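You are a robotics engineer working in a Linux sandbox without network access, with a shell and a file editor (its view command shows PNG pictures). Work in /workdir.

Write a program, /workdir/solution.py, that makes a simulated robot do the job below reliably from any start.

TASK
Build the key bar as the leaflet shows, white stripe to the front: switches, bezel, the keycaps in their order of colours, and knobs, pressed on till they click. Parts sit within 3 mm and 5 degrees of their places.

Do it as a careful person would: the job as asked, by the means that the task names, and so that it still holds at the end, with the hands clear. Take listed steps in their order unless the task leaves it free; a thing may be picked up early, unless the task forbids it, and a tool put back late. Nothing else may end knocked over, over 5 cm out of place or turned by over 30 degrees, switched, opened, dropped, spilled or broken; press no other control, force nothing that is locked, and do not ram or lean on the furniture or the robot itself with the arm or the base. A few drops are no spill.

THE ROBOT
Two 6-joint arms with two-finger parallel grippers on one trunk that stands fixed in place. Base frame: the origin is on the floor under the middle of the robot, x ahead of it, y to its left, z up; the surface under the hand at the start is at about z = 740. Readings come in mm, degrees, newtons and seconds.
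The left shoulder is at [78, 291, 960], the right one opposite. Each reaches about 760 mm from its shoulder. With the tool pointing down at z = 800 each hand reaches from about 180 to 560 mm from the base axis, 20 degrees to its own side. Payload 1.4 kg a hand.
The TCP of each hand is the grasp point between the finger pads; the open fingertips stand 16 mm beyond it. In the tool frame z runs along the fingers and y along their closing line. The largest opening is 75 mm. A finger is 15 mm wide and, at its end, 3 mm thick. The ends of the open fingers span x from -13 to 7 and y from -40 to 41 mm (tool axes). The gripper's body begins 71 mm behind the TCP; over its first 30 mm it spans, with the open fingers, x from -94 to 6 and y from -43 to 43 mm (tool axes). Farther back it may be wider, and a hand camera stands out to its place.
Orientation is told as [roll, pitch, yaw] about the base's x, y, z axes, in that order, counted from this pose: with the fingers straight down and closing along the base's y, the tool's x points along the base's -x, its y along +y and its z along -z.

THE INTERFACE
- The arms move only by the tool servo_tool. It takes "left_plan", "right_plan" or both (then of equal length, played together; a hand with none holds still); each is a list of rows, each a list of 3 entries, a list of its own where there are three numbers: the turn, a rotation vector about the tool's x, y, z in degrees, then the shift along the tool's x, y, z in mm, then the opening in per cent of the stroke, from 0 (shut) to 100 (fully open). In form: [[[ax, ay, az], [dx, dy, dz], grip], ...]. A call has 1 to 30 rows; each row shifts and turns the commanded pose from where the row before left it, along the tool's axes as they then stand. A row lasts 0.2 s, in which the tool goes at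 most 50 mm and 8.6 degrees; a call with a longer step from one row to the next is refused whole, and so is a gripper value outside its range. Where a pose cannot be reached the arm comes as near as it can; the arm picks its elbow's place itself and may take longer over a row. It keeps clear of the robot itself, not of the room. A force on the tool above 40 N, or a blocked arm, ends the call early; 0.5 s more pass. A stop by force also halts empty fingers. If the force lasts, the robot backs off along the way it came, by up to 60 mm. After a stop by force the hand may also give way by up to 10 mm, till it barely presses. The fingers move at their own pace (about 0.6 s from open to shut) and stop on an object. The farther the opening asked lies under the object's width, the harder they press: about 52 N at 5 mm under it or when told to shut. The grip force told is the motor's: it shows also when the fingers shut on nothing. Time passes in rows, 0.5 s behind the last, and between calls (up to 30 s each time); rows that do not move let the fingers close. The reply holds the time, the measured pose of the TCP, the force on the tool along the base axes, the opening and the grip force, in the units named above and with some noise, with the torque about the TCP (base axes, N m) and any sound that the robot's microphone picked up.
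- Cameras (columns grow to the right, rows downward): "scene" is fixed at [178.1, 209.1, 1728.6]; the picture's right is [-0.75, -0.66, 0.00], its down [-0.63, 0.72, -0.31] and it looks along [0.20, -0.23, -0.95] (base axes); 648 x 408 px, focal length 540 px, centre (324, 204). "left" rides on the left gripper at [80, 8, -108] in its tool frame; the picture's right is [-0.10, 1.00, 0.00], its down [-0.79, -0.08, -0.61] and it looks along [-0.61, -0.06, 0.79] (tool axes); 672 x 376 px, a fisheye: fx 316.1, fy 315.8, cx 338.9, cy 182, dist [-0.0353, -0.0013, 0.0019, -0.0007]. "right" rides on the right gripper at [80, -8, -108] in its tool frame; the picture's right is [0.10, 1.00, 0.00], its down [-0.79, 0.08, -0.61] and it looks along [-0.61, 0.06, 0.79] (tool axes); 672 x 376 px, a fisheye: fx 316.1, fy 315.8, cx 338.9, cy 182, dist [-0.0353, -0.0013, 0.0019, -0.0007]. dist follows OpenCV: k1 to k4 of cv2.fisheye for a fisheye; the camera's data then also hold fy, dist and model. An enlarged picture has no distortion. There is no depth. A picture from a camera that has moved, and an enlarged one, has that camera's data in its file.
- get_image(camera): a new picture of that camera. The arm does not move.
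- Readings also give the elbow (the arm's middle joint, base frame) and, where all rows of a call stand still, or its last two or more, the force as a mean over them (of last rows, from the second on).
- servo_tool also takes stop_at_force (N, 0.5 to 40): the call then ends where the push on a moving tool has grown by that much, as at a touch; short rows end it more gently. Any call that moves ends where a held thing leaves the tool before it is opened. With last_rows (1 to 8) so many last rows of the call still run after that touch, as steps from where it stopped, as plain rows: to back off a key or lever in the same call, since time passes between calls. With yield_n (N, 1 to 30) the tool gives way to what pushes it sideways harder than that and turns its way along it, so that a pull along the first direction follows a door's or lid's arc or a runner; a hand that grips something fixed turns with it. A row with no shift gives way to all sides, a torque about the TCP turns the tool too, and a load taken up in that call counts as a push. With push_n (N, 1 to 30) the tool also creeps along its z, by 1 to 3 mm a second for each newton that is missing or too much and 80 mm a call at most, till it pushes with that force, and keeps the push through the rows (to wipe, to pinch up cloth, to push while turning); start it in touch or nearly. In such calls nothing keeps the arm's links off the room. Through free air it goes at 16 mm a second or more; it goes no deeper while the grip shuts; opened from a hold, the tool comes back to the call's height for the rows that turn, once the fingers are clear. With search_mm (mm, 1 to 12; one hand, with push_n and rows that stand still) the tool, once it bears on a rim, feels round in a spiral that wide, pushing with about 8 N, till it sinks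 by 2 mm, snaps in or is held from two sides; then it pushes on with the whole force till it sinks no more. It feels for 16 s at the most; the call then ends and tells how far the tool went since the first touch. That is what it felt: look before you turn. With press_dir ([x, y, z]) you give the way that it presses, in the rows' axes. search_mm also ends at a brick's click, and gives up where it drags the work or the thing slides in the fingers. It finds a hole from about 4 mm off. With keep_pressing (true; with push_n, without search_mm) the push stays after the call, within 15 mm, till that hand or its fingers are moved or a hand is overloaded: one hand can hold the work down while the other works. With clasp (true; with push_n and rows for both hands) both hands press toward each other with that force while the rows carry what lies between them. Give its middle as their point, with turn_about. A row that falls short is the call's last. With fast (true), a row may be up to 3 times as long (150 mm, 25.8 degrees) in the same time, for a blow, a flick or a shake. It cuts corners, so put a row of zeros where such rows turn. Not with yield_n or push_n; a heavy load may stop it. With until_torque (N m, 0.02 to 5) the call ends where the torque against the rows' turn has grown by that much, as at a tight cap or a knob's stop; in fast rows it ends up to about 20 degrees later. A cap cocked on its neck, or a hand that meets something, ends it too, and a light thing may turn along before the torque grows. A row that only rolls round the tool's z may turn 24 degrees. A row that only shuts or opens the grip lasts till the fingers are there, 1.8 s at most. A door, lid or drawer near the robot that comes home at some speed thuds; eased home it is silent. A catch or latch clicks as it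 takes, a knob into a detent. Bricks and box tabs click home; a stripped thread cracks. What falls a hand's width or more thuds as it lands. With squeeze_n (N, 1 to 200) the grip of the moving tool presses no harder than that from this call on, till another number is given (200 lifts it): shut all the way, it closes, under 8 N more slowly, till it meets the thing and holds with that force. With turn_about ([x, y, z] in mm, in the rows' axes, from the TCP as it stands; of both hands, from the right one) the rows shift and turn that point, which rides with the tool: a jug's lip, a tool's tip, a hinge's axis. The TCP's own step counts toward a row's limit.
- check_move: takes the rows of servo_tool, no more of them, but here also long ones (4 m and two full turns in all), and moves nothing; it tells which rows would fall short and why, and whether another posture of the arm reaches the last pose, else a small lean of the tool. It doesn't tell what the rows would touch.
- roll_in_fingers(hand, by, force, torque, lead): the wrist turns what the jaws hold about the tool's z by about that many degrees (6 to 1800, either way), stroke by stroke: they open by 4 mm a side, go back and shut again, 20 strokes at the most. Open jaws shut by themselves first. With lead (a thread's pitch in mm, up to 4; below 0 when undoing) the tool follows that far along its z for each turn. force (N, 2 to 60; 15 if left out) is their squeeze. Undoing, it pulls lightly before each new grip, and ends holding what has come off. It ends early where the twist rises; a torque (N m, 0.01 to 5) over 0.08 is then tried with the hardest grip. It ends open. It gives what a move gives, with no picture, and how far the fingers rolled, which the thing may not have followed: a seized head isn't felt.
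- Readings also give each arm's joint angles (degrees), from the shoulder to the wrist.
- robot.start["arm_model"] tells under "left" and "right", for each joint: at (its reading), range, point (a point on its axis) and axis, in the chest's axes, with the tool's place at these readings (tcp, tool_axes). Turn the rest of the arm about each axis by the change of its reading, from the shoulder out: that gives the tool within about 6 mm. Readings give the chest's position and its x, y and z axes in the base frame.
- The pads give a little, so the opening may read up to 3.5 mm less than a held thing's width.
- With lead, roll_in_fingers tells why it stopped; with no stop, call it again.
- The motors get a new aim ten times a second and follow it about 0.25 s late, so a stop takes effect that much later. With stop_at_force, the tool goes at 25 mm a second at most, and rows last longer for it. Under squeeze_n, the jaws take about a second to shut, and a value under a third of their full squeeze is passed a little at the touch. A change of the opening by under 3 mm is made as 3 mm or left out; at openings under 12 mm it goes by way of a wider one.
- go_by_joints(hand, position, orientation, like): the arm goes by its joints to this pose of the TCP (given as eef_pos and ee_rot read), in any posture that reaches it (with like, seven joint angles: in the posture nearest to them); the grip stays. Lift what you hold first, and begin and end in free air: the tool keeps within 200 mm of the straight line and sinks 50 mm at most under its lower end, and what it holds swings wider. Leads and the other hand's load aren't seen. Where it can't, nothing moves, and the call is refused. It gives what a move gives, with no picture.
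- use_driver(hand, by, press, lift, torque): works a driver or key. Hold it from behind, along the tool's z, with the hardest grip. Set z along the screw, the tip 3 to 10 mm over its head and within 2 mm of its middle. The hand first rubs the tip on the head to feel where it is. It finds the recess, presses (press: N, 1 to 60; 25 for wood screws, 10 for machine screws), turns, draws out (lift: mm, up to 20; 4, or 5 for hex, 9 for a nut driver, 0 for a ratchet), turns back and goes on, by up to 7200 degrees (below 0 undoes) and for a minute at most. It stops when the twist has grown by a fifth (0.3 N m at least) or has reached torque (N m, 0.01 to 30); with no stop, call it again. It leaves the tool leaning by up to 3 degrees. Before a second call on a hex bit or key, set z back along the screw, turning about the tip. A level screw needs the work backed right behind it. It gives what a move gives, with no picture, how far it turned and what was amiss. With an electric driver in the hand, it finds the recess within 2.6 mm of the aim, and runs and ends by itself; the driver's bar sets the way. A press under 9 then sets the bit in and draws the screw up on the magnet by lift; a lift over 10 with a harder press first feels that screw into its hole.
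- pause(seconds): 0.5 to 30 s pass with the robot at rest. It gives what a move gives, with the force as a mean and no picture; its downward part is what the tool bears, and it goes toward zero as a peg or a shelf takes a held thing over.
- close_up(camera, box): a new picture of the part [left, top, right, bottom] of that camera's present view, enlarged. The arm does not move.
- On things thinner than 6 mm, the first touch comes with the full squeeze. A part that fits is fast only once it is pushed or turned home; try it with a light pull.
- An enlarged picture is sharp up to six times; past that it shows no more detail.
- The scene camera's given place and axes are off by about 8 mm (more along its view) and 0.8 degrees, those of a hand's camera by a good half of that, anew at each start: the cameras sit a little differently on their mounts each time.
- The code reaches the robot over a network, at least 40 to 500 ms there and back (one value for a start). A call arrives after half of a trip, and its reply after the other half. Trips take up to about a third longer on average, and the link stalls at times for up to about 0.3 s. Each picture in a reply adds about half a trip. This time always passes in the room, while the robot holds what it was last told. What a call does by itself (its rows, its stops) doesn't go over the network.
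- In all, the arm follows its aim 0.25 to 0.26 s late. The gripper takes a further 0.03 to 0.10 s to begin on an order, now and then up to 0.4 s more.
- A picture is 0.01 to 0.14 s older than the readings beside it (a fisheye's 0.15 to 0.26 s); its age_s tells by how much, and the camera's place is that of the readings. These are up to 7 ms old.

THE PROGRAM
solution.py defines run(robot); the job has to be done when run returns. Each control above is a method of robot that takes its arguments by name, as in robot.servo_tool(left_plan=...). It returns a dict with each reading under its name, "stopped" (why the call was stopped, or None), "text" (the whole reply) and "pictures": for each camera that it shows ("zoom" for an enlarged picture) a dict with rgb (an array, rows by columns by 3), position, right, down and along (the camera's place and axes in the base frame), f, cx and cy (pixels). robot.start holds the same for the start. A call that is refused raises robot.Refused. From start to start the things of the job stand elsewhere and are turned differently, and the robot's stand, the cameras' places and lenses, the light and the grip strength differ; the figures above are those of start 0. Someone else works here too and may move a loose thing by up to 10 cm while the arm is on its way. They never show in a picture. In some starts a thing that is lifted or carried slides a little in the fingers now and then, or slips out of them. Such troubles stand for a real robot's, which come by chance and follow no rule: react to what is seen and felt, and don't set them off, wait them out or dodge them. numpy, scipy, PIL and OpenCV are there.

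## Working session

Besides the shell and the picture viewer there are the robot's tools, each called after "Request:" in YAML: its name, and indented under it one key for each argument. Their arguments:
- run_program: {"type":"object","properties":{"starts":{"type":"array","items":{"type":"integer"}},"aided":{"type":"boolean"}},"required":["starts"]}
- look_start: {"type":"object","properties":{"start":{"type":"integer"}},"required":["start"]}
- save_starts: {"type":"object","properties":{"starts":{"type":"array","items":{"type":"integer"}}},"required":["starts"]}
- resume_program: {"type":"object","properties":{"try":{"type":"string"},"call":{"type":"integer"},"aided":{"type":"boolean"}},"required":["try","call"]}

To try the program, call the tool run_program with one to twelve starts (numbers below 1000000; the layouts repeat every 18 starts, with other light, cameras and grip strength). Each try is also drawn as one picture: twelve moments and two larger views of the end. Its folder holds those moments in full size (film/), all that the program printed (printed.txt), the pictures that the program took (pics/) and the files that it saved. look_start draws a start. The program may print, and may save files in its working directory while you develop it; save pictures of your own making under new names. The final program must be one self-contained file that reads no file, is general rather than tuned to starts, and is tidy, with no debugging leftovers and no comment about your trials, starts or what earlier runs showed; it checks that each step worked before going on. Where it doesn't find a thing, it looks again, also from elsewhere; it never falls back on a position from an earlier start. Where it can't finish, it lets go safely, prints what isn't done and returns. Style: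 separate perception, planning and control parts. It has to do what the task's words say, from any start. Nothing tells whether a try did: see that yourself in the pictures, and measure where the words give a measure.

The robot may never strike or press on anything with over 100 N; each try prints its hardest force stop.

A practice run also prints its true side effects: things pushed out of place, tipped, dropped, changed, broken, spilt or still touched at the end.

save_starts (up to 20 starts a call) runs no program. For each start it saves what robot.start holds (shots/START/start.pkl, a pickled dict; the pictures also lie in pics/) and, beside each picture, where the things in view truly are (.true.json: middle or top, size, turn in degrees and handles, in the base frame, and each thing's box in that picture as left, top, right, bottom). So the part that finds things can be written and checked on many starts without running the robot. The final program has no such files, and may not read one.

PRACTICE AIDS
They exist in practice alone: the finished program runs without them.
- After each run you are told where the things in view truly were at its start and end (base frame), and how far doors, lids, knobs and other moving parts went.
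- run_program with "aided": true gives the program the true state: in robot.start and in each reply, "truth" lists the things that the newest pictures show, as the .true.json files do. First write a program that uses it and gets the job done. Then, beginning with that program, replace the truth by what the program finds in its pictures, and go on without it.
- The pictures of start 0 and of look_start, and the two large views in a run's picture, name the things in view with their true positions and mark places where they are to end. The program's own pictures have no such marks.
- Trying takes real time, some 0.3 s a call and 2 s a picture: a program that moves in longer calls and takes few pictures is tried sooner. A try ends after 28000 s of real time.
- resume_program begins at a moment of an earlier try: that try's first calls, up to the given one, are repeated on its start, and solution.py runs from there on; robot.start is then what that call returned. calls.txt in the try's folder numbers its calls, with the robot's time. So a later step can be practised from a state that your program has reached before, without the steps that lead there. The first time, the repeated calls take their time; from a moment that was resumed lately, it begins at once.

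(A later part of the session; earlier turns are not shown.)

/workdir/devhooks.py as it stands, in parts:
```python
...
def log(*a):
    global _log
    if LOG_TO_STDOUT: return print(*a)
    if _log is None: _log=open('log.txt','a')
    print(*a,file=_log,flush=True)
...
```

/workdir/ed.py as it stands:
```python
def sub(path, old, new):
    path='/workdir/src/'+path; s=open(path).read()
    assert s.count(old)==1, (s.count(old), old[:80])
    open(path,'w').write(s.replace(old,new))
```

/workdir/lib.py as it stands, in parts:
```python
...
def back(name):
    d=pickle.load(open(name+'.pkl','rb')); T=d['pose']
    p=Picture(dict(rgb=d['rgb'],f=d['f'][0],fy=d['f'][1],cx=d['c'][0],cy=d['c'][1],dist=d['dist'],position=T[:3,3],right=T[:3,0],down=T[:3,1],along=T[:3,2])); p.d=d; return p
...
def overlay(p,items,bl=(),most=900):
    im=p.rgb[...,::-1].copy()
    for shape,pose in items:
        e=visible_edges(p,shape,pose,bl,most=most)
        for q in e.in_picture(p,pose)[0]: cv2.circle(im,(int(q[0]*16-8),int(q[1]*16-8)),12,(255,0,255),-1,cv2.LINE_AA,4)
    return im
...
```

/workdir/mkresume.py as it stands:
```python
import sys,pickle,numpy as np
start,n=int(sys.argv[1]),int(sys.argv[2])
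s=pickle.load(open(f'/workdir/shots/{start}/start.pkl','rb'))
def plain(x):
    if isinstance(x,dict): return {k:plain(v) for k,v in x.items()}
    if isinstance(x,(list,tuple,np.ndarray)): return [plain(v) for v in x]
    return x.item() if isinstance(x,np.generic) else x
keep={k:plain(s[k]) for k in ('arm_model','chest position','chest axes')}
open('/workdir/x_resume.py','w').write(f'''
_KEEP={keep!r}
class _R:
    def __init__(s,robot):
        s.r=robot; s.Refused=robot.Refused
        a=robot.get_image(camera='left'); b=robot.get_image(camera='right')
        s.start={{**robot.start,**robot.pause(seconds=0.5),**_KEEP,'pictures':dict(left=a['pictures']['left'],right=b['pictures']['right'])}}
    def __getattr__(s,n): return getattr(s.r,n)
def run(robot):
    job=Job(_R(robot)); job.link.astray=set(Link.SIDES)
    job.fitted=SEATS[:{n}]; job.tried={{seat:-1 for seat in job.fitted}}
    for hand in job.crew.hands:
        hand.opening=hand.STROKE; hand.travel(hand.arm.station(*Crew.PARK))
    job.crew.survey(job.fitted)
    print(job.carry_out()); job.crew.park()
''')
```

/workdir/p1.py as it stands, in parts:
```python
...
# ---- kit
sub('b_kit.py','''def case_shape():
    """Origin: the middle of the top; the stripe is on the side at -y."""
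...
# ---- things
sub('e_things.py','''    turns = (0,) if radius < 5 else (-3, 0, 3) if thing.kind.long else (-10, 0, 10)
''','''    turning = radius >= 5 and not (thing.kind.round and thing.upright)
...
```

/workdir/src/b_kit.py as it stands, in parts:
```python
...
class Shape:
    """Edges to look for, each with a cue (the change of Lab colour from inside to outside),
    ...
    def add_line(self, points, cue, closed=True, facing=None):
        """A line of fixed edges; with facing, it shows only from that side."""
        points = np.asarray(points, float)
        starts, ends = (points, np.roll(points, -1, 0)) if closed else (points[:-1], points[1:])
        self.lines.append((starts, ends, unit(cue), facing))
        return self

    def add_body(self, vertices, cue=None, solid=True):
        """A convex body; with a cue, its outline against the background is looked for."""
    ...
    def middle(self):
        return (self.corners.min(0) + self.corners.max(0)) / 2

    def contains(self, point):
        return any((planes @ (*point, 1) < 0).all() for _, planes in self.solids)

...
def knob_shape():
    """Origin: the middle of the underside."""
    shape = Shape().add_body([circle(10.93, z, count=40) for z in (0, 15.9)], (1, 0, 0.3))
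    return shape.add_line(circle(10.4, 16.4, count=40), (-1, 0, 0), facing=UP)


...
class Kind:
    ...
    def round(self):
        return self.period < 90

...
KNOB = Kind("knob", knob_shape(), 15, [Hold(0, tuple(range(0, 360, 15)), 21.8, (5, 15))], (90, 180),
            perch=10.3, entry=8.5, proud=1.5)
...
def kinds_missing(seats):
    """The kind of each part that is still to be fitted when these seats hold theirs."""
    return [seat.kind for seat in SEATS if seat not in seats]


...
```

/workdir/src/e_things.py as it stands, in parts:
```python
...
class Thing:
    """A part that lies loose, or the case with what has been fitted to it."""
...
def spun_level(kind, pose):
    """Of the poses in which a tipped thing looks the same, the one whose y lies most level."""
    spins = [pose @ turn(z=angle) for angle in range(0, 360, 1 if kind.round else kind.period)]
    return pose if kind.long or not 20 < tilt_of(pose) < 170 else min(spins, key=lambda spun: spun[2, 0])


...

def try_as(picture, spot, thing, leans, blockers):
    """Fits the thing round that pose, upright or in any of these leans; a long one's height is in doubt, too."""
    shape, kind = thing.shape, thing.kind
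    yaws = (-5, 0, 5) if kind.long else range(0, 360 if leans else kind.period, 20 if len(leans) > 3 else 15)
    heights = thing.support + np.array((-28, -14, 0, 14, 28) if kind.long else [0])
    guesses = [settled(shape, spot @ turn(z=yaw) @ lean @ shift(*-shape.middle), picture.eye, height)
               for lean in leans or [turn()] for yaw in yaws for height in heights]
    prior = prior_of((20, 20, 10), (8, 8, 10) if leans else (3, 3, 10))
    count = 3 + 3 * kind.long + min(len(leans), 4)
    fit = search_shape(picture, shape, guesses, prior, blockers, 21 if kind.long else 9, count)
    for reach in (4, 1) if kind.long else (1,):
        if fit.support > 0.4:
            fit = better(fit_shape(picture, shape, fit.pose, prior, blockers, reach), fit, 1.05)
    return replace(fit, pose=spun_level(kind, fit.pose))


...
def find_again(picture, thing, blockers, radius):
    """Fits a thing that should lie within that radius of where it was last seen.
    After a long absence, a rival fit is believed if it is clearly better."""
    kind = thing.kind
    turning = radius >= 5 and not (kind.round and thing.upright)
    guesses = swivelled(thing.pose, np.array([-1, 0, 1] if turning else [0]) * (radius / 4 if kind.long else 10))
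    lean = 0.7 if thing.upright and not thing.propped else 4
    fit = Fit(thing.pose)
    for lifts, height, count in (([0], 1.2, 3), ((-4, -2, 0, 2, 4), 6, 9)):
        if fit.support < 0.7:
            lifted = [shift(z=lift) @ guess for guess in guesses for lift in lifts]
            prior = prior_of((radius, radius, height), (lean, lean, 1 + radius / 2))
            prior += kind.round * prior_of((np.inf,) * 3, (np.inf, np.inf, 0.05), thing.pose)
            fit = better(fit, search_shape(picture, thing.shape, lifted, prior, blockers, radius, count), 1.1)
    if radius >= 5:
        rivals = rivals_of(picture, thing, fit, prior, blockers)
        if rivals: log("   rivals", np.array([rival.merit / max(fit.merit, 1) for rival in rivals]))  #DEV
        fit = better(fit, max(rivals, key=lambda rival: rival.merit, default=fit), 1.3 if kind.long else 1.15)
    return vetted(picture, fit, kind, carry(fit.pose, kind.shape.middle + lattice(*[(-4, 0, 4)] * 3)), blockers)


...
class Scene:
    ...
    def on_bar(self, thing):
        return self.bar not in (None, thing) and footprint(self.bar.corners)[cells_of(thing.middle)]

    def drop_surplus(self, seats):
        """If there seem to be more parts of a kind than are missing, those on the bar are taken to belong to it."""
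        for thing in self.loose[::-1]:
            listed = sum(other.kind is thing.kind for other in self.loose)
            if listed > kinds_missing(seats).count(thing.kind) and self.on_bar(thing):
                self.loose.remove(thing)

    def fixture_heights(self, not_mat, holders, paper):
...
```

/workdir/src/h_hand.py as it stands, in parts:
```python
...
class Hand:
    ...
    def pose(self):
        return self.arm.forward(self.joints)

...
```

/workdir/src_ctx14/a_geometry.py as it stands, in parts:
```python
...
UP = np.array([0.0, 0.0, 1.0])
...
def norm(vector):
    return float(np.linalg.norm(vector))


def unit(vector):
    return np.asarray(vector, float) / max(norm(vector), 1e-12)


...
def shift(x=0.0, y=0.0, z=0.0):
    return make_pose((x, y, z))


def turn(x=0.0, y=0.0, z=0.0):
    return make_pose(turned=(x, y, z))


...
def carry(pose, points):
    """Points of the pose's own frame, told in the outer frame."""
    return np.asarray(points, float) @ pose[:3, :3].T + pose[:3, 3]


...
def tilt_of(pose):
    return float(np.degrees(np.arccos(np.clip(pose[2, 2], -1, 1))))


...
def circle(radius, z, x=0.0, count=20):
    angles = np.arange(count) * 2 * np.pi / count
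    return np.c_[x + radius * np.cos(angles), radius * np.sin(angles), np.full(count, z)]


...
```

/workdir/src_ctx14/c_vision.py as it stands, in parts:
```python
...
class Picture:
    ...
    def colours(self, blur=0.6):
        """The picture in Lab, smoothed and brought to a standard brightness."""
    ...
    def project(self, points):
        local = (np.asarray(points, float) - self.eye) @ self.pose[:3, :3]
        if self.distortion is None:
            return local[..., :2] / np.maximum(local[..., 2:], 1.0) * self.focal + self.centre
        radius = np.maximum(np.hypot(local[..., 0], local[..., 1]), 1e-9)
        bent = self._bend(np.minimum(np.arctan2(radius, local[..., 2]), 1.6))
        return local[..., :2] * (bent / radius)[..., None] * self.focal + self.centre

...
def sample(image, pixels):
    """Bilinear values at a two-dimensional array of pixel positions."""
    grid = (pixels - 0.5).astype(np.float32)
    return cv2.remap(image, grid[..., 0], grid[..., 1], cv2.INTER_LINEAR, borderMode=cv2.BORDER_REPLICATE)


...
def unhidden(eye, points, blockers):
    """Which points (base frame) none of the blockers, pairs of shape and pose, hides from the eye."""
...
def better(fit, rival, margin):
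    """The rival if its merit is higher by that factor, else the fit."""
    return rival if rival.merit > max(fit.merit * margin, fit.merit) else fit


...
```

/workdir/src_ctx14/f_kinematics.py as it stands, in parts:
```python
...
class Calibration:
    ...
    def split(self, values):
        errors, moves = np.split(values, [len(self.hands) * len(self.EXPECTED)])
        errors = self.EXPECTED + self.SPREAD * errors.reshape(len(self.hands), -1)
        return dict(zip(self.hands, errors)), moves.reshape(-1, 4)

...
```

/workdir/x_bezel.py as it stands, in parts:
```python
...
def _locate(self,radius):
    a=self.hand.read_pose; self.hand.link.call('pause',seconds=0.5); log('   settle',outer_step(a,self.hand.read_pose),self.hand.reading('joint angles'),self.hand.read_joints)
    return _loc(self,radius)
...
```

View /workdir/view/a.png

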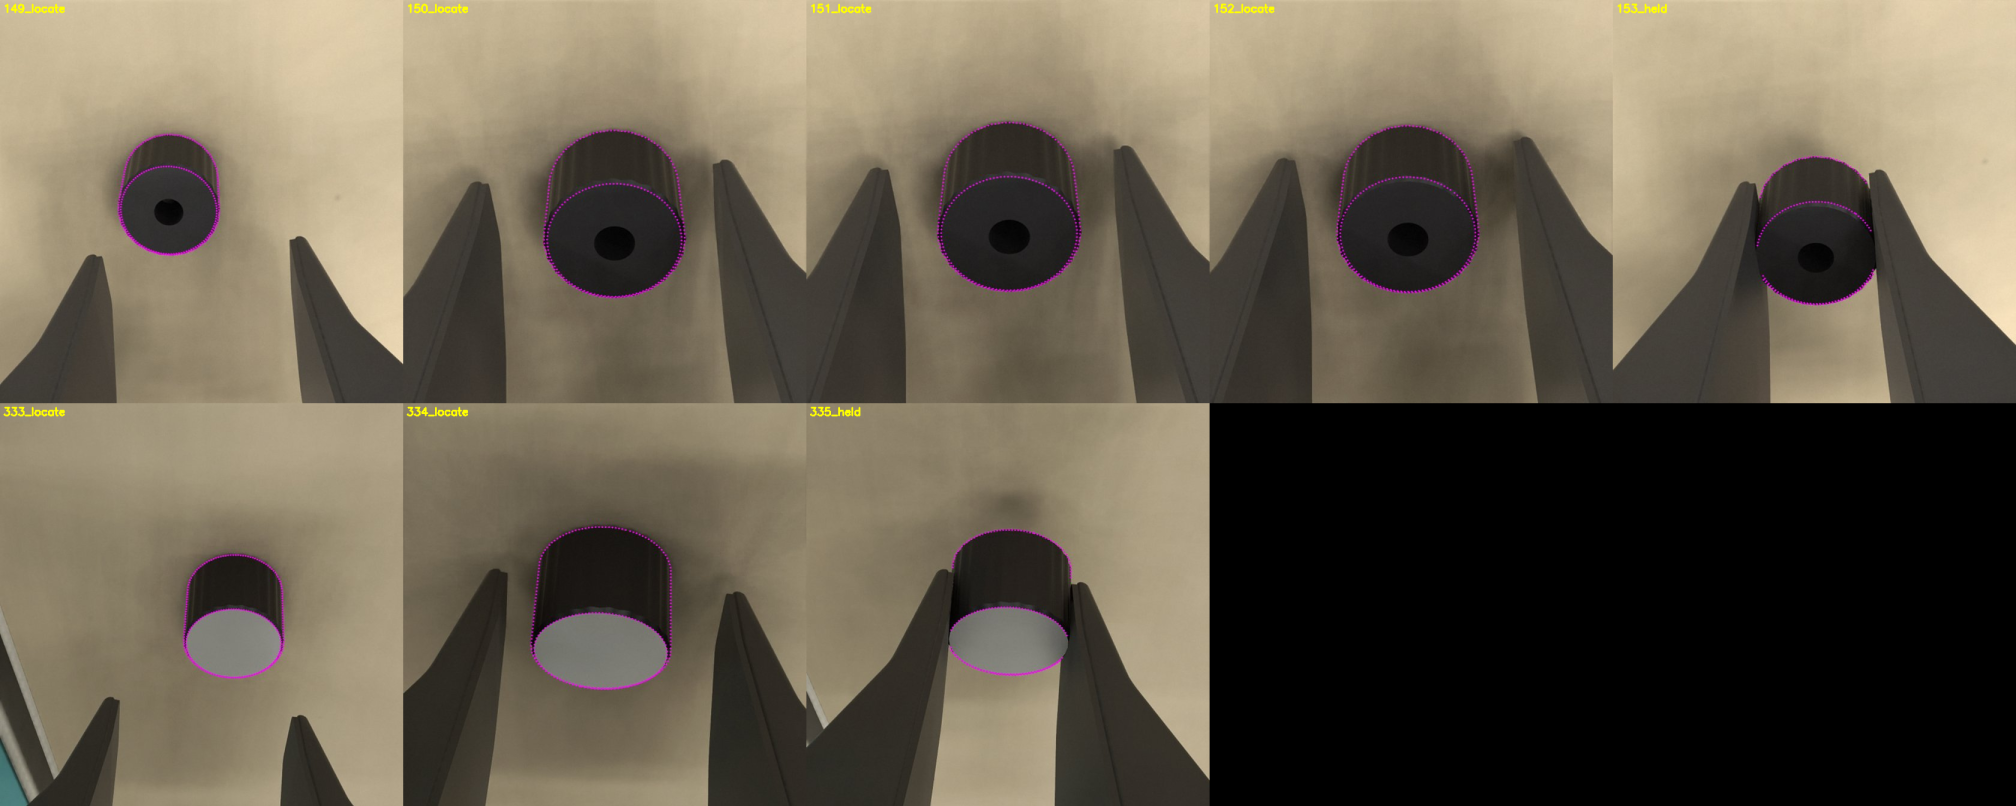

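```bash
cd /workdir; sed -n 1,240p src/c_vision.py
```

```text
# ======================================================================================
# Perception: pictures, and fitting a shape's edges to them
# ======================================================================================

class Picture:
    """One picture with its camera; `pose` is the camera's place in the base frame."""

    def __init__(self, data, pose=None):
        self.rgb = data["rgb"]
        self.focal = np.array([data["f"], data.get("fy", data["f"])], float)
        self.centre = np.array([data["cx"], data["cy"]], float)
        self.distortion = data.get("dist")
        axes = from_axes([data["right"], data["down"], data["along"]])
        self.pose = make_pose(data["position"], axes) if pose is None else pose
        self.size = np.array(self.rgb.shape[1::-1])
        self._colours = {}

    @property
    def eye(self):
        return self.pose[:3, 3]

    def colours(self, blur=0.6):
        """The picture in Lab, smoothed and brought to a standard brightness."""
        blur = round(2 ** (round(2 * np.log2(max(blur, 0.6))) / 2), 2)
        if blur not in self._colours:
            gain = np.clip(190 / np.percentile(self.rgb[::4, ::4].max(2), 85), 0.9, 1.8)
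            scaled = np.minimum(self.rgb * np.float32(gain / 255), 1)
            self._colours[blur] = cv2.GaussianBlur(cv2.cvtColor(scaled, cv2.COLOR_RGB2Lab), (0, 0), blur)
        return self._colours[blur]

    def _bend(self, angle):
        k = self.distortion
        return angle * (1 + k[0] * angle ** 2 + k[1] * angle ** 4 + k[2] * angle ** 6 + k[3] * angle ** 8)

    def project(self, points):
        local = (np.asarray(points, float) - self.eye) @ self.pose[:3, :3]
        if self.distortion is None:
            return local[..., :2] / np.maximum(local[..., 2:], 1.0) * self.focal + self.centre
        radius = np.maximum(np.hypot(local[..., 0], local[..., 1]), 1e-9)
        bent = self._bend(np.minimum(np.arctan2(radius, local[..., 2]), 1.6))
        return local[..., :2] * (bent / radius)[..., None] * self.focal + self.centre

    def scale_at(self, point):
        """Pixels per millimetre at that point."""
        offset = np.asarray(point) - self.eye
        depth = offset @ self.pose[:3, 2] if self.distortion is None else norm(offset)
        return self.focal[0] / max(depth, 30.0)

    def contains(self, pixels, margin=3):
        inside = ((pixels > margin) & (pixels < self.size - margin)).all(-1)
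        if self.distortion is not None:
            inside &= np.linalg.norm(pixels - self.centre, axis=-1) < 315 - margin
        return inside


def sample(image, pixels):
    """Bilinear values at a two-dimensional array of pixel positions."""
    grid = (pixels - 0.5).astype(np.float32)
    return cv2.remap(image, grid[..., 0], grid[..., 1], cv2.INTER_LINEAR, borderMode=cv2.BORDER_REPLICATE)


def hidden_by(planes, eye, points, margin):
    """Which points a convex solid, grown by the margin, hides from the eye."""
    start = planes[:, :3] @ eye + planes[:, 3] - margin
    rate = (points - eye) @ planes[:, :3].T
    cross = -start / np.where(np.abs(rate) < 1e-9, 1e-9, rate)
    enter = np.where(rate < 0, cross, -np.inf).max(1)
    leave = np.where(rate >= 0, cross, np.inf).min(1)
    return (enter < leave) & (enter < 1) & (leave > 0)


def unhidden(eye, points, blockers):
    """Which points (base frame) none of the blockers, pairs of shape and pose, hides from the eye."""
    free = np.ones(len(points), bool)
    for shape, pose in blockers:
        back = inverse(pose)
        for _, planes in shape.solids:
            free &= ~hidden_by(planes, carry(back, eye), carry(back, points), 0.4)
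    return free


@dataclass
class EdgePoints:
    points: np.ndarray
    tangents: np.ndarray
    cues: np.ndarray

    def __len__(self):
        return len(self.points)

    def in_picture(self, picture, pose):
        """Pixel positions and outward normals."""
        pixels = picture.project(carry(pose, self.points))
        along = picture.project(carry(pose, self.points + 0.01 * self.tangents)) - pixels
        along /= np.linalg.norm(along, axis=1, keepdims=True) + 1e-12
        return pixels, np.c_[-along[:, 1], along[:, 0]]


def visible_edges(picture, shape, pose, blockers=(), most=700):
    """Evenly spaced points on those edges of the shape that the picture should show."""
    eye = carry(inverse(pose), picture.eye)
    starts, ends, cues = shape.edges_seen_from(eye)
    first, last = picture.project(carry(pose, starts)), picture.project(carry(pose, ends))
    marks = np.r_[0, np.cumsum(np.minimum(np.linalg.norm(last - first, axis=1), 900))]
    spacing = max(1.5, marks[-1] / most)
    spots = np.arange(spacing / 2, marks[-1], spacing)
    index = np.searchsorted(marks, spots) - 1
    spans = (ends - starts)[index]
    points = starts[index] + spans * ((spots - marks[index]) / np.diff(marks)[index])[:, None]
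    placed = carry(pose, points)
    keep = picture.contains(picture.project(placed)) & unhidden(picture.eye, placed, blockers)
    for _, planes in shape.solids:
        keep &= ~hidden_by(planes, eye, points, -0.25)
    tangents = spans / np.linalg.norm(spans, axis=1, keepdims=True)
    return EdgePoints(points[keep], tangents[keep], cues[index][keep])


def response(change, cues):
    """How strongly a change of colour agrees with the cue; a cue of zero takes any change."""
    return np.where(cues.any(-1), (change * cues).sum(-1), 0.7 * np.linalg.norm(change, axis=-1))


def find_edges(picture, pixels, normals, cues, reach):
    """The offset along each normal to the best edge within reach (pixels), and its strength."""
    step = max(0.5, reach / 10)
    image = picture.colours(step)
    offsets = np.arange(-np.ceil(reach / step) - 3, np.ceil(reach / step) + 4) * step
    line = pixels[:, None] + offsets[None, :, None] * normals[:, None]
    aside = np.c_[normals[:, 1], -normals[:, 0]][:, None] * 2 * step
    profile = (sample(image, line - aside) + sample(image, line) + sample(image, line + aside)) / 3
    strength = response(profile[:, 4:] - profile[:, :-4], cues[:, None])
    before, here, after = strength[:, :-2], strength[:, 1:-1], strength[:, 2:]
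    offsets = offsets[3:-3]
    merit = np.sqrt(np.maximum(here, 0)) * np.exp(-0.5 * (offsets / reach) ** 2)
    merit *= (here >= before) & (here >= after)
    best = (np.arange(len(pixels)), merit.argmax(1))
    curve = np.minimum(before[best] - 2 * here[best] + after[best], -1e-6)
    fine = np.clip(0.5 * (before[best] - after[best]) / curve, -0.5, 0.5)
    return offsets[best[1]] + fine * step, np.where(merit[best] > 0, here[best], 0)


@dataclass
class Fit:
    """A fitted pose, the share of the expected edges that were found, their length in mm,
    and the information matrix of a step in the base axes."""
    pose: np.ndarray
    support: float = 0.0
    length: float = 0.0
    information: np.ndarray = None

    @property
    def merit(self):
        """The length found, less a share of the length missed."""
        return self.length * (1.3 - 0.3 / max(self.support, 0.01))


def better(fit, rival, margin):
    """The rival if its merit is higher by that factor, else the fit."""
    return rival if rival.merit > max(fit.merit * margin, fit.merit) else fit


def prior_of(shifts, turns, axes=np.eye(3)):
    """The information matrix of a guess that may be this far off along and about the axes."""
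    both = np.kron(np.eye(2), axes[:3, :3])
    return both @ np.diag(1 / np.r_[shifts, turns] ** 2) @ both.T


WEAKEST_EDGE = 1.5


def fit_shape(picture, shape, guess, prior, blockers=(), reach=2.0, start=None):
    """Moves the shape till its edges lie on the picture's, which are first sought within reach (mm)."""
    pose = guess if start is None else start
    scale = picture.scale_at(pose[:3, 3])
    ranges = [max(reach * scale, 3.0)]
    while ranges[-1] > 3.0:
        ranges.append(max(ranges[-1] * 0.6, 3.0))
    for pixels_off in ranges + [3.0]:
        edges = visible_edges(picture, shape, pose, blockers)
        if len(edges) < 12:
            return Fit(pose)
        pixels, normals = edges.in_picture(picture, pose)
        offsets, strength = find_edges(picture, pixels, normals, edges.cues, pixels_off)
        found = pixels + offsets[:, None] * normals
        trust = np.clip(strength / WEAKEST_EDGE - 1, 0, 1) * 12 / len(edges) / (pixels_off / 10) ** 2
        for width in (0.6, 0.4, 0.25, 0.2):
            points = carry(pose, edges.points)
            errors = ((picture.project(points + 0.01 * np.eye(4, 3)[:, None]) - found) * normals).sum(2)
            error, gradient = errors[3], (errors[:3] - errors[3]).T / 0.01
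            slopes = np.c_[gradient, np.radians(np.cross(points - pose[:3, 3], gradient))].T
            weighted = slopes * (trust / (1 + (error / (width * pixels_off)) ** 2))
            information = weighted @ slopes.T + prior
            pose = moved(pose, -np.linalg.solve(information, weighted @ error + prior @ outer_step(guess, pose)))
    agrees = (np.abs(error) < max(1.0, 0.2 * scale)) & (strength > WEAKEST_EDGE)
    gaps = np.linalg.norm(np.diff(edges.points, axis=0), axis=1)
    return Fit(pose, float(agrees.mean()), float(agrees.sum() * np.median(gaps)), information)


def promising_starts(picture, shape, guesses, blockers, radius, count):
    """The best few pairs of a guess and a level shift of it, and the step between the shifts tried."""
    scale = picture.scale_at(guesses[0][:3, 3])
    step = max(radius / 7, 1.5 / scale)
    line = np.arange(-np.round(radius / step), np.round(radius / step) + 1) * step
    shifts = lattice(line, line, [0])
    image = picture.colours(0.5 * step * scale)
    ranked = []
    for guess in guesses:
        edges = visible_edges(picture, shape, guess, blockers, most=220)
        if len(edges) < 8:
            continue
        across = edges.in_picture(picture, guess)[1] * max(0.7 * step * scale, 1.0)
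        pixels = picture.project(carry(guess, edges.points)[None] + shifts[:, None])
        change = sample(image, pixels + across) - sample(image, pixels - across)
        strength = np.maximum(response(change, edges.cues[None]), 0.25 * np.linalg.norm(change, axis=-1))
        scores = (np.tanh(strength / 8) * picture.contains(pixels)).mean(1)
        ranked += [(scores[i], guess, shift(*shifts[i]) @ guess) for i in np.argsort(-scores)[:25]]
    chosen = []
    for _, guess, start in sorted(ranked, key=lambda entry: -entry[0]):
        steps = [outer_step(start, other) for _, other in chosen]
        if all(norm(apart[:3]) > 2.5 * step or norm(apart[3:]) > 16 for apart in steps):
            chosen.append((guess, start))
        if len(chosen) == count:
            break
    return chosen, step


def search_shape(picture, shape, guesses, prior, blockers=(), radius=8.0, count=3):
    """Fits the shape from the most promising poses round the guesses and keeps the best fit."""
    starts, step = promising_starts(picture, shape, guesses, blockers, radius, count)
    fits = [fit_shape(picture, shape, guess, prior, blockers, max(1.0, 1.5 * step), start) for guess, start in starts]
    return max(fits, key=lambda fit: fit.merit, default=Fit(guesses[0]))


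def swivelled(pose, angles):
    """The pose turned about the vertical by each of the angles."""
    return [moved(pose, np.array([0, 0, 0, 0, 0, angle])) for angle in angles]
```

```bash
cd /workdir; cat > /tmp/h.py <<'EOF'
import glob,re,numpy as np,cv2
out=[]
for f in sorted(glob.glob('runs/05[4-7]_*/log.txt')+glob.glob('runs/06*/log.txt')):
    L=open(f).read().splitlines()
    for i,l in enumerate(L[:-1]):
        if (l.startswith('   located knob') or (l.startswith('   seen') and '-> knob' in l)) and L[i+1].startswith('   >'):
            name=f[:-7]+L[i+1].split()[1]+'.jpg'; im=cv2.imread(name)
            m=(im[...,0].astype(int)-im[...,1]>70)&(im[...,2].astype(int)-im[...,1]>70)
            pts=np.argwhere(m)[:,::-1].astype(np.int32)
            if len(pts)<30: continue
            hull=np.zeros(m.shape,np.uint8); cv2.fillConvexPoly(hull,cv2.convexHull(pts),1)
            hull=cv2.erode(hull,np.ones((7,7),np.uint8))&~cv2.dilate(m.astype(np.uint8),np.ones((5,5),np.uint8))&1
            if hull.sum()<30: continue
            rgb=im[...,::-1]; gain=np.clip(190/np.percentile(rgb[::4,::4].max(2),85),.9,1.8)
            lab=cv2.cvtColor(np.minimum(rgb*np.float32(gain/255),1),cv2.COLOR_RGB2Lab)[...,0]
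            out.append((np.percentile(lab[hull>0],88),np.percentile(lab[hull>0],10),l.split()[0],name))
for tag in ('located','seen'):
    o=sorted(x for x in out if x[2]==tag); ok=[x for x in o if '064_' not in x[3]]
    print(tag,len(o),np.percentile([x[0] for x in ok],[0,1,5,50,95,100]).round(),np.percentile([x[1] for x in ok],[0,5,50,95,100]).round())
    for x in o[:26]: print('  ',round(x[0]),round(x[1]),x[3][5:])
EOF
python3 /tmp/h.py
```

```text
located 601 [ 7.  9. 15. 58. 76. 85.] [ 3.  5. 15. 20. 48.]
   7 3 054_start82/267_locate.jpg
   8 4 055_start106/319_locate.jpg
   9 4 062_start186/296_locate.jpg
   9 3 056_start124/303_locate.jpg
   9 5 056_start118/330_locate.jpg
   9 4 062_start186/295_locate.jpg
   9 4 054_start82/266_locate.jpg
   9 4 054_start82/291_locate.jpg
   9 6 055_start106/318_locate.jpg
   10 6 055_start106/317_locate.jpg
   10 4 056_start124/304_locate.jpg
   10 5 062_start190/290_locate.jpg
   10 6 056_start124/305_locate.jpg
   10 5 062_start186/294_locate.jpg
   11 5 056_start118/329_locate.jpg
   11 6 056_start124/302_locate.jpg
   11 3 054_start82/265_locate.jpg
   11 7 056_start114/282_locate.jpg
   11 5 054_start1003/325_locate.jpg
   11 4 056_start118/313_locate.jpg
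   12 7 056_start124/301_locate.jpg
   12 6 055_start106/316_locate.jpg
   13 5 056_start118/328_locate.jpg
   13 7 062_start190/273_locate.jpg
   13 4 054_start82/290_locate.jpg
   13 6 056_start114/281_locate.jpg
seen 686 [24. 28. 65. 70. 81. 91.] [ 4. 10. 12. 15. 83.]
   24 11 062_start188/434_seen.jpg
   25 11 062_start188/492_seen.jpg
   25 8 064_start188/304_seen.jpg
   26 12 062_start188/386_seen.jpg
   26 12 064_start188/296_seen.jpg
   26 11 062_start188/549_seen.jpg
   26 13 064_start188/075_seen.jpg
   27 13 062_start188/484_seen.jpg
   27 14 064_start188/128_seen.jpg
   27 14 064_start188/027_seen.jpg
   28 10 064_start188/137_seen.jpg
   28 13 064_start188/036_seen.jpg
   28 19 062_start188/436_seen.jpg
   28 13 062_start188/372_seen.jpg
   28 14 062_start188/427_seen.jpg
   28 14 064_start188/212_seen.jpg
   29 20 062_start188/551_seen.jpg
   29 15 062_start188/542_seen.jpg
   30 13 064_start188/083_seen.jpg
   30 17 064_start188/226_seen.jpg
   32 20 057_start126/396_seen.jpg
   37 20 062_start180/246_seen.jpg
   43 30 056_start120/106_seen.jpg
   60 11 057_start151/244_seen.jpg
   60 23 054_start1008/043_seen.jpg
   61 10 054_start85/044_seen.jpg
```

```bash
cd /workdir; cat > /tmp/e.py <<'EOF'
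from ed import sub
sub('e_things.py', '''def try_as(picture, spot, thing, leans, blockers):
''', '''def right_way_round(picture, fit, kind, blockers):
    """A knob's outline is the same either way round, but only its top is light."""
    height = 2 * kind.shape.middle[2]
    facing = fit.pose[:3, 2] @ unit(picture.eye - carry(fit.pose, kind.shape.middle))
    face = carry(fit.pose, circle(6.5, height * (facing > 0)))
    shown = picture.contains(picture.project(face)) & unhidden(picture.eye, face, blockers)
    if kind is not KNOB or abs(facing) < 0.35 or shown.mean() < 0.5:
        return fit
    lightness = np.percentile(sample(picture.colours(), picture.project(face)[None])[0, shown, 0], 70)
    log("   face", round(facing, 2), round(lightness), round(fit.support, 2))  #DEV
    reversed_ = lightness < 33 if facing > 0 else lightness > 42
    return replace(fit, pose=spun_level(kind, fit.pose @ shift(z=height) @ turn(y=180))) if reversed_ else fit


def try_as(picture, spot, thing, leans, blockers):
''')
sub('e_things.py', '''    return replace(fit, pose=spun_level(kind, fit.pose))
''', '''    return right_way_round(picture, replace(fit, pose=spun_level(kind, fit.pose)), kind, blockers)
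''')
sub('e_things.py', '''        fit = better(fit, max(rivals, key=lambda rival: rival.merit, default=fit), 1.3 if kind.long else 1.15)
''', '''        fit = better(fit, max(rivals, key=lambda rival: rival.merit, default=fit), 1.3 if kind.long else 1.15)
        fit = right_way_round(picture, fit, kind, blockers)
''')
sub('e_things.py', '''        """If there seem to be more parts of a kind than are missing, those on the bar are taken to belong to it."""
        for thing in self.loose[::-1]:
            listed = sum(other.kind is thing.kind for other in self.loose)
            if listed > kinds_missing(seats).count(thing.kind) and self.on_bar(thing):
                self.loose.remove(thing)
''', '''        """If there seem to be more parts of a kind than are missing, one on the bar is taken to belong to it,
        and two close together for one."""
        for thing in self.loose[::-1]:
            gaps = [norm(other.middle - thing.middle) for other in self.loose
                    if other.kind is thing.kind and other is not thing]
            if len(gaps) >= kinds_missing(seats).count(thing.kind) and (min(gaps) < 25 or self.on_bar(thing)):
                self.loose.remove(thing)
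''')
sub('b_kit.py', '''    """Origin: the middle of the underside."""
    shape = Shape().add_body([circle(10.93, z, count=40) for z in (0, 15.9)], (1, 0, 0.3))
''', '''    """Origin: the middle of the underside, where the hole for the shaft is."""
    shape = Shape().add_body([circle(10.93, z, count=40) for z in (0, 15.9)], (1, 0, 0.3))
    shape.add_line(circle(3.1, 0)[::-1], (1, 0, 0), facing=-UP)
''')
EOF
PYTHONPATH=. python3 /tmp/e.py; sed -i 's/reversed_/mistaken/g' src/e_things.py; grep -n 'def circle' -A5 src/a_geometry.py; cat > /tmp/t.py <<'EOF'
exec(open('/workdir/lib.py').read())
LOG_TO_STDOUT=True; SHOTS=False
ims=[]
for name in sorted(glob.glob('runs/064_start188/*_locate.pkl'))+sorted(glob.glob('runs/05[5-7]*/*_locate.pkl')):
    p=back(name[:-4])
    if p.d.get('kind')!='knob': continue
    bl=[]
    for solids,T in p.d['blockers']:
        s=Shape(); s.solids=solids; bl.append((s,T))
    t=Thing(KNOB,KNOB.shape,p.d['guess'],740)
    print(name)
    f=find_again(p,t,bl,14); print('   ->',round(f.support,2),round(f.length),round(tilt_of(f.pose)))
    if '064' in name and len(ims)<4:
        t.pose=f.pose; f=find_again(p,t,bl,3); print('   ->',round(f.support,2),round(f.length),round(tilt_of(f.pose))); ims.append(overlay(p,[(KNOB.shape,f.pose)],bl,300))
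cv2.imwrite('view/a.png',np.hstack([cv2.resize(i,(420,420)) for i in ims]))
EOF
python3 /tmp/t.py 2>&1 | head -90
```

```text
131:def circle(radius, z, x=0.0, count=20):
132-    angles = np.arange(count) * 2 * np.pi / count
133-    return np.c_[x + radius * np.cos(angles), radius * np.sin(angles), np.full(count, z)]
134-
135-
136-def rounded_square(width, radius, z):
runs/064_start188/149_locate.pkl
   face 0.9 18 0.67
   face -0.89 18 0.93
   attitudes 0.67 86 1 [(0.67, 85, 179), (0.93, 94, 179)]
   rivals [1.1]
   face 0.9 18 0.67
   -> 0.67 101 179
   -> 0.93 97 179
runs/064_start188/150_locate.pkl
   face 0.88 15 0.66
   face -0.84 15 0.93
   attitudes 0.64 81 1 [(0.66, 84, 177), (0.93, 99, 179)]
   rivals [1.21]
   face -0.84 15 0.93
   -> 0.93 101 179
   -> 0.93 101 179
runs/064_start188/151_locate.pkl
   face 0.88 15 0.67
   face -0.83 15 0.92
   attitudes 0.64 82 1 [(0.67, 87, 176), (0.92, 99, 179)]
   rivals [1.2]
   face -0.83 15 0.92
   -> 0.92 101 179
   -> 0.93 102 179
runs/064_start188/152_locate.pkl
   face 0.87 15 0.69
   face -0.82 15 0.91
   attitudes 0.67 88 3 [(0.69, 92, 176), (0.91, 98, 179)]
   rivals [1.11]
   face 0.86 15 0.67
   -> 0.67 103 177
   -> 0.91 101 179
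runs/064_start188/238_locate.pkl
   face 0.89 19 0.69
   face -0.88 19 0.92
   attitudes 0.68 89 1 [(0.69, 90, 179), (0.92, 95, 178)]
   rivals [1.07]
   face 0.89 19 0.68
   -> 0.68 103 179
runs/064_start188/239_locate.pkl
   face 0.86 16 0.63
   face -0.81 16 0.85
   attitudes 0.61 76 1 [(0.63, 79, 178), (0.85, 89, 177)]
   rivals [1.16]
   face -0.81 16 0.85
   -> 0.85 94 177
runs/055_start106/316_locate.pkl
   attitudes 0.67 75 2 [(0.66, 73, 5), (0.79, 67, 174)]
   rivals [0.89]
   -> 0.67 88 2
runs/055_start106/317_locate.pkl
   attitudes 0.66 73 2 [(0.7, 79, 4), (0.82, 71, 175)]
   rivals [0.98]
   -> 0.66 86 2
runs/055_start106/318_locate.pkl
   attitudes 0.66 72 2 [(0.71, 80, 4), (0.83, 72, 176)]
   rivals [1.]
   -> 0.66 86 2
runs/055_start106/319_locate.pkl
   attitudes 0.64 69 1 [(0.43, 34, 2), (0.82, 71, 178)]
   rivals [1.03]
   -> 0.64 83 1
runs/055_start111/374_locate.pkl
   face -0.36 65 0.83
   attitudes 0.69 81 2 [(0.74, 90, 2), (0.83, 77, 3)]
   -> 0.69 93 2
runs/055_start111/375_locate.pkl
   face -0.35 67 0.81
   attitudes 0.68 80 2 [(0.74, 90, 2), (0.81, 75, 3)]
   -> 0.68 93 2
runs/055_start113/318_locate.pkl
   face -0.36 69 0.81
   attitudes 0.69 81 2 [(0.73, 87, 2), (0.81, 75, 4)]
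   -> 0.69 94 2
runs/056_start114/281_locate.pkl
   attitudes 0.68 76 2 [(0.76, 90, 2), (0.78, 66, 176)]
   rivals [0.87]
   -> 0.68 89 2
runs/056_start114/282_locate.pkl
   attitudes 0.68 76 1 [(0.75, 88, 1), (0.77, 65, 173)]
   -> 0.68 89 1
runs/056_start118/312_locate.pkl
   attitudes 0.71 83 2 [(0.63, 68, 2), (0.69, 56, 174)]
   -> 0.71 94 2
runs/056_start118/328_locate.pkl
   attitudes 0.66 73 1 [(0.72, 84, 1), (0.75, 63, 174)]
   -> 0.66 87 1
runs/056_start118/329_locate.pkl
   attitudes 0.69 77 1 [(0.75, 89, 1), (0.74, 62, 172)]
   -> 0.69 89 1
```

```bash
cd /workdir; sed -i 's/abs(facing) < 0.35/abs(facing) < 0.3/' src/e_things.py; python3 mkresume.py 188 14; python3 build.py x_resume.py
```

```text
2633 lines
```

Request:
resume_program:
  try: "062_start188"
  call: 605

```text
start 188: the program ran to its end; ended at 1223 s after 248 calls; force stops 0; side effects: none; picture: runs/065_start188/film.png
truly, at the start (base frame, mm): key bar case middle [523.0, -30.0, 758.0], turned 25.0 degrees; wooden bezel middle [627.0, 217.0, 756.0], turned -97.0 degrees; key switch middle [380.0, 156.0, 755.0], turned -88.0 degrees; key switch middle [381.0, 120.0, 755.0], turned -88.0 degrees; key switch middle [383.0, 84.0, 755.0], turned -88.0 degrees; key switch middle [418.0, 157.0, 755.0], turned -88.0 degrees; key switch middle [419.0, 121.0, 755.0], turned -88.0 degrees; key switch middle [420.0, 85.0, 755.0], turned -88.0 degrees; red keycap middle [396.0, -195.0, 746.0], turned -77.0 degrees; orange keycap middle [525.0, -279.0, 746.0], turned -13.0 degrees; yellow keycap middle [527.0, -126.0, 746.0], turned -125.0 degrees; green keycap middle [589.0, -194.0, 746.0], turned -83.0 degrees; blue keycap middle [425.0, -150.0, 746.0], turned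 -125.0 degrees; white keycap middle [583.0, -252.0, 746.0], turned -111.0 degrees; black volume knob middle [593.0, -148.0, 748.0], turned -143.0 degrees; black volume knob middle [613.0, -295.0, 748.0], turned 6.0 degrees
truly, at the end (base frame, mm): key bar case middle [489.0, 177.0, 758.0], turned -90.0 degrees; wooden bezel middle [489.0, 177.0, 763.0], turned -90.0 degrees; key switch middle [489.0, 130.0, 763.0], turned -180.0 degrees; red keycap middle [490.0, 225.0, 773.0], turned -90.0 degrees; orange keycap middle [489.0, 206.0, 773.0], turned -91.0 degrees; yellow keycap middle [489.0, 187.0, 773.0], turned 90.0 degrees; green keycap middle [489.0, 168.0, 773.0], turned 90.0 degrees; blue keycap middle [489.0, 149.0, 773.0], turned 90.0 degrees; white keycap middle [489.0, 130.0, 773.0], turned 180.0 degrees; black volume knob middle [490.0, 257.0, 775.0], turned -56.0 degrees; black volume knob middle [489.0, 97.0, 775.0], turned -164.0 degrees; black thumb nut middle [436.0, 445.0, 747.0], turned -90.0 degrees; black thumb nut middle [436.0, 495.0, 747.0], turned -90.0 degrees; black thumb nut middle [436.0, 545.0, 747.0], turned -90.0 degrees; brass fill screw middle [516.0, 448.0, 757.0], turned -90.0 degrees; blue strainer middle [516.0, 496.0, 773.0], turned -90.0 degrees
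Setback: the knob cannot be set down as planned.
True
```

```bash
cd /workdir; grep -n 'SETBACK\|SEAT\|TAKE\|THING\|PLAN\|face\|snap' runs/065_start188/log.txt | cut -c1-170 | tail -50
```

```text
160:THING knob [446.31 142.47 748.68] yaw -0.2 tilt 52.6 740.0
161:THING case [479.56 186.27 760.  ] yaw -89.6 tilt 0.0 740.0
164:   face 0.76 91 0.14
174:   face 0.92 91 0.17
189:   face 0.87 85 0.14
203:   face 0.95 29 0.19
228:THING case [480.79 185.43 760.  ] yaw -89.8 tilt 0.0 740.0
234:   face 0.81 26 0.81
235:   face -0.79 26 0.96
238:   face 0.73 87 0.25
241:   face 0.59 70 0.68
242:   face -0.66 70 0.74
243:   face -0.67 70 0.72
250:   face 0.54 82 0.19
257:   face 0.74 25 0.75
258:   face -0.68 25 1.0
264:   face 0.74 91 0.81
273:   face 0.8 91 0.2
276:   face 0.89 91 0.83
281:   face 0.76 91 0.78
284:   face 0.77 91 0.17
307:THING knob [436.04 -23.59 756.36] yaw 29.5 tilt 177.5 740.0
308:THING case [480.79 185.43 760.  ] yaw -89.8 tilt 0.0 740.0
310:SEAT 14 knob 1075.8
311:PLAN 12.6 stage [427.98  -8.88 750.93] yaw 120.0 tilt 90.0
313:TAKE knob [436.04 -23.59 756.36] yaw 29.5 tilt 177.5 right x 0 tilt 48 joints [ 38.49  39.09 123.87 -29.81  96.04   6.63]
315:   face 0.45 20 0.73
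316:   face -0.41 20 0.51
318:   face -0.45 20 0.81
336:SETBACK the knob cannot be set down as planned
349:   face 0.4 23 0.72
350:   face -0.37 23 0.56
352:   face -0.42 23 0.79
358:SEAT 14 knob 1112.3
359:PLAN 13.5 stage [405.84 -30.65 754.67] yaw -60.0 tilt 105.0
360:TAKE knob [424.73 -19.55 756.3 ] yaw 74.9 tilt 177.8 right x 0 tilt 40 joints [ 31.08  41.38 109.66  -1.57  62.92 -35.92]
362:   face 0.51 19 0.72
363:   face -0.48 19 0.88
365:   face -0.57 19 0.82
391:   face 1.0 22 0.26
395:PLAN 6.5 stage [402.83 -44.57 742.27] yaw -120.0 tilt 12.0
397:TAKE knob [404.42 -33.86 751.78] yaw -67.4 tilt 93.1 left x 0 tilt 48 joints [ 40.31  40.13 121.55 -27.67  75.15 -12.25]
399:   face 0.31 50 0.31
400:   face 0.92 49 0.89
402:   face 0.92 49 0.89
428:   face 1.0 91 0.98
431:PLAN 0.1 last [481.1  105.43 766.7 ] yaw 105.2 tilt 0.0
432:TAKE knob [403.69 -46.65 740.  ] yaw -121.3 tilt 0.0 left x 0 tilt 0 joints [40.56 63.06 60.39 57.15 88.9  84.27]
434:   face 0.9 54 0.93
478:      1198.9 l n3 [485.5  90.1 783.8] F [-4.  2. 12.] w 20.5 ['heard: snap']
```

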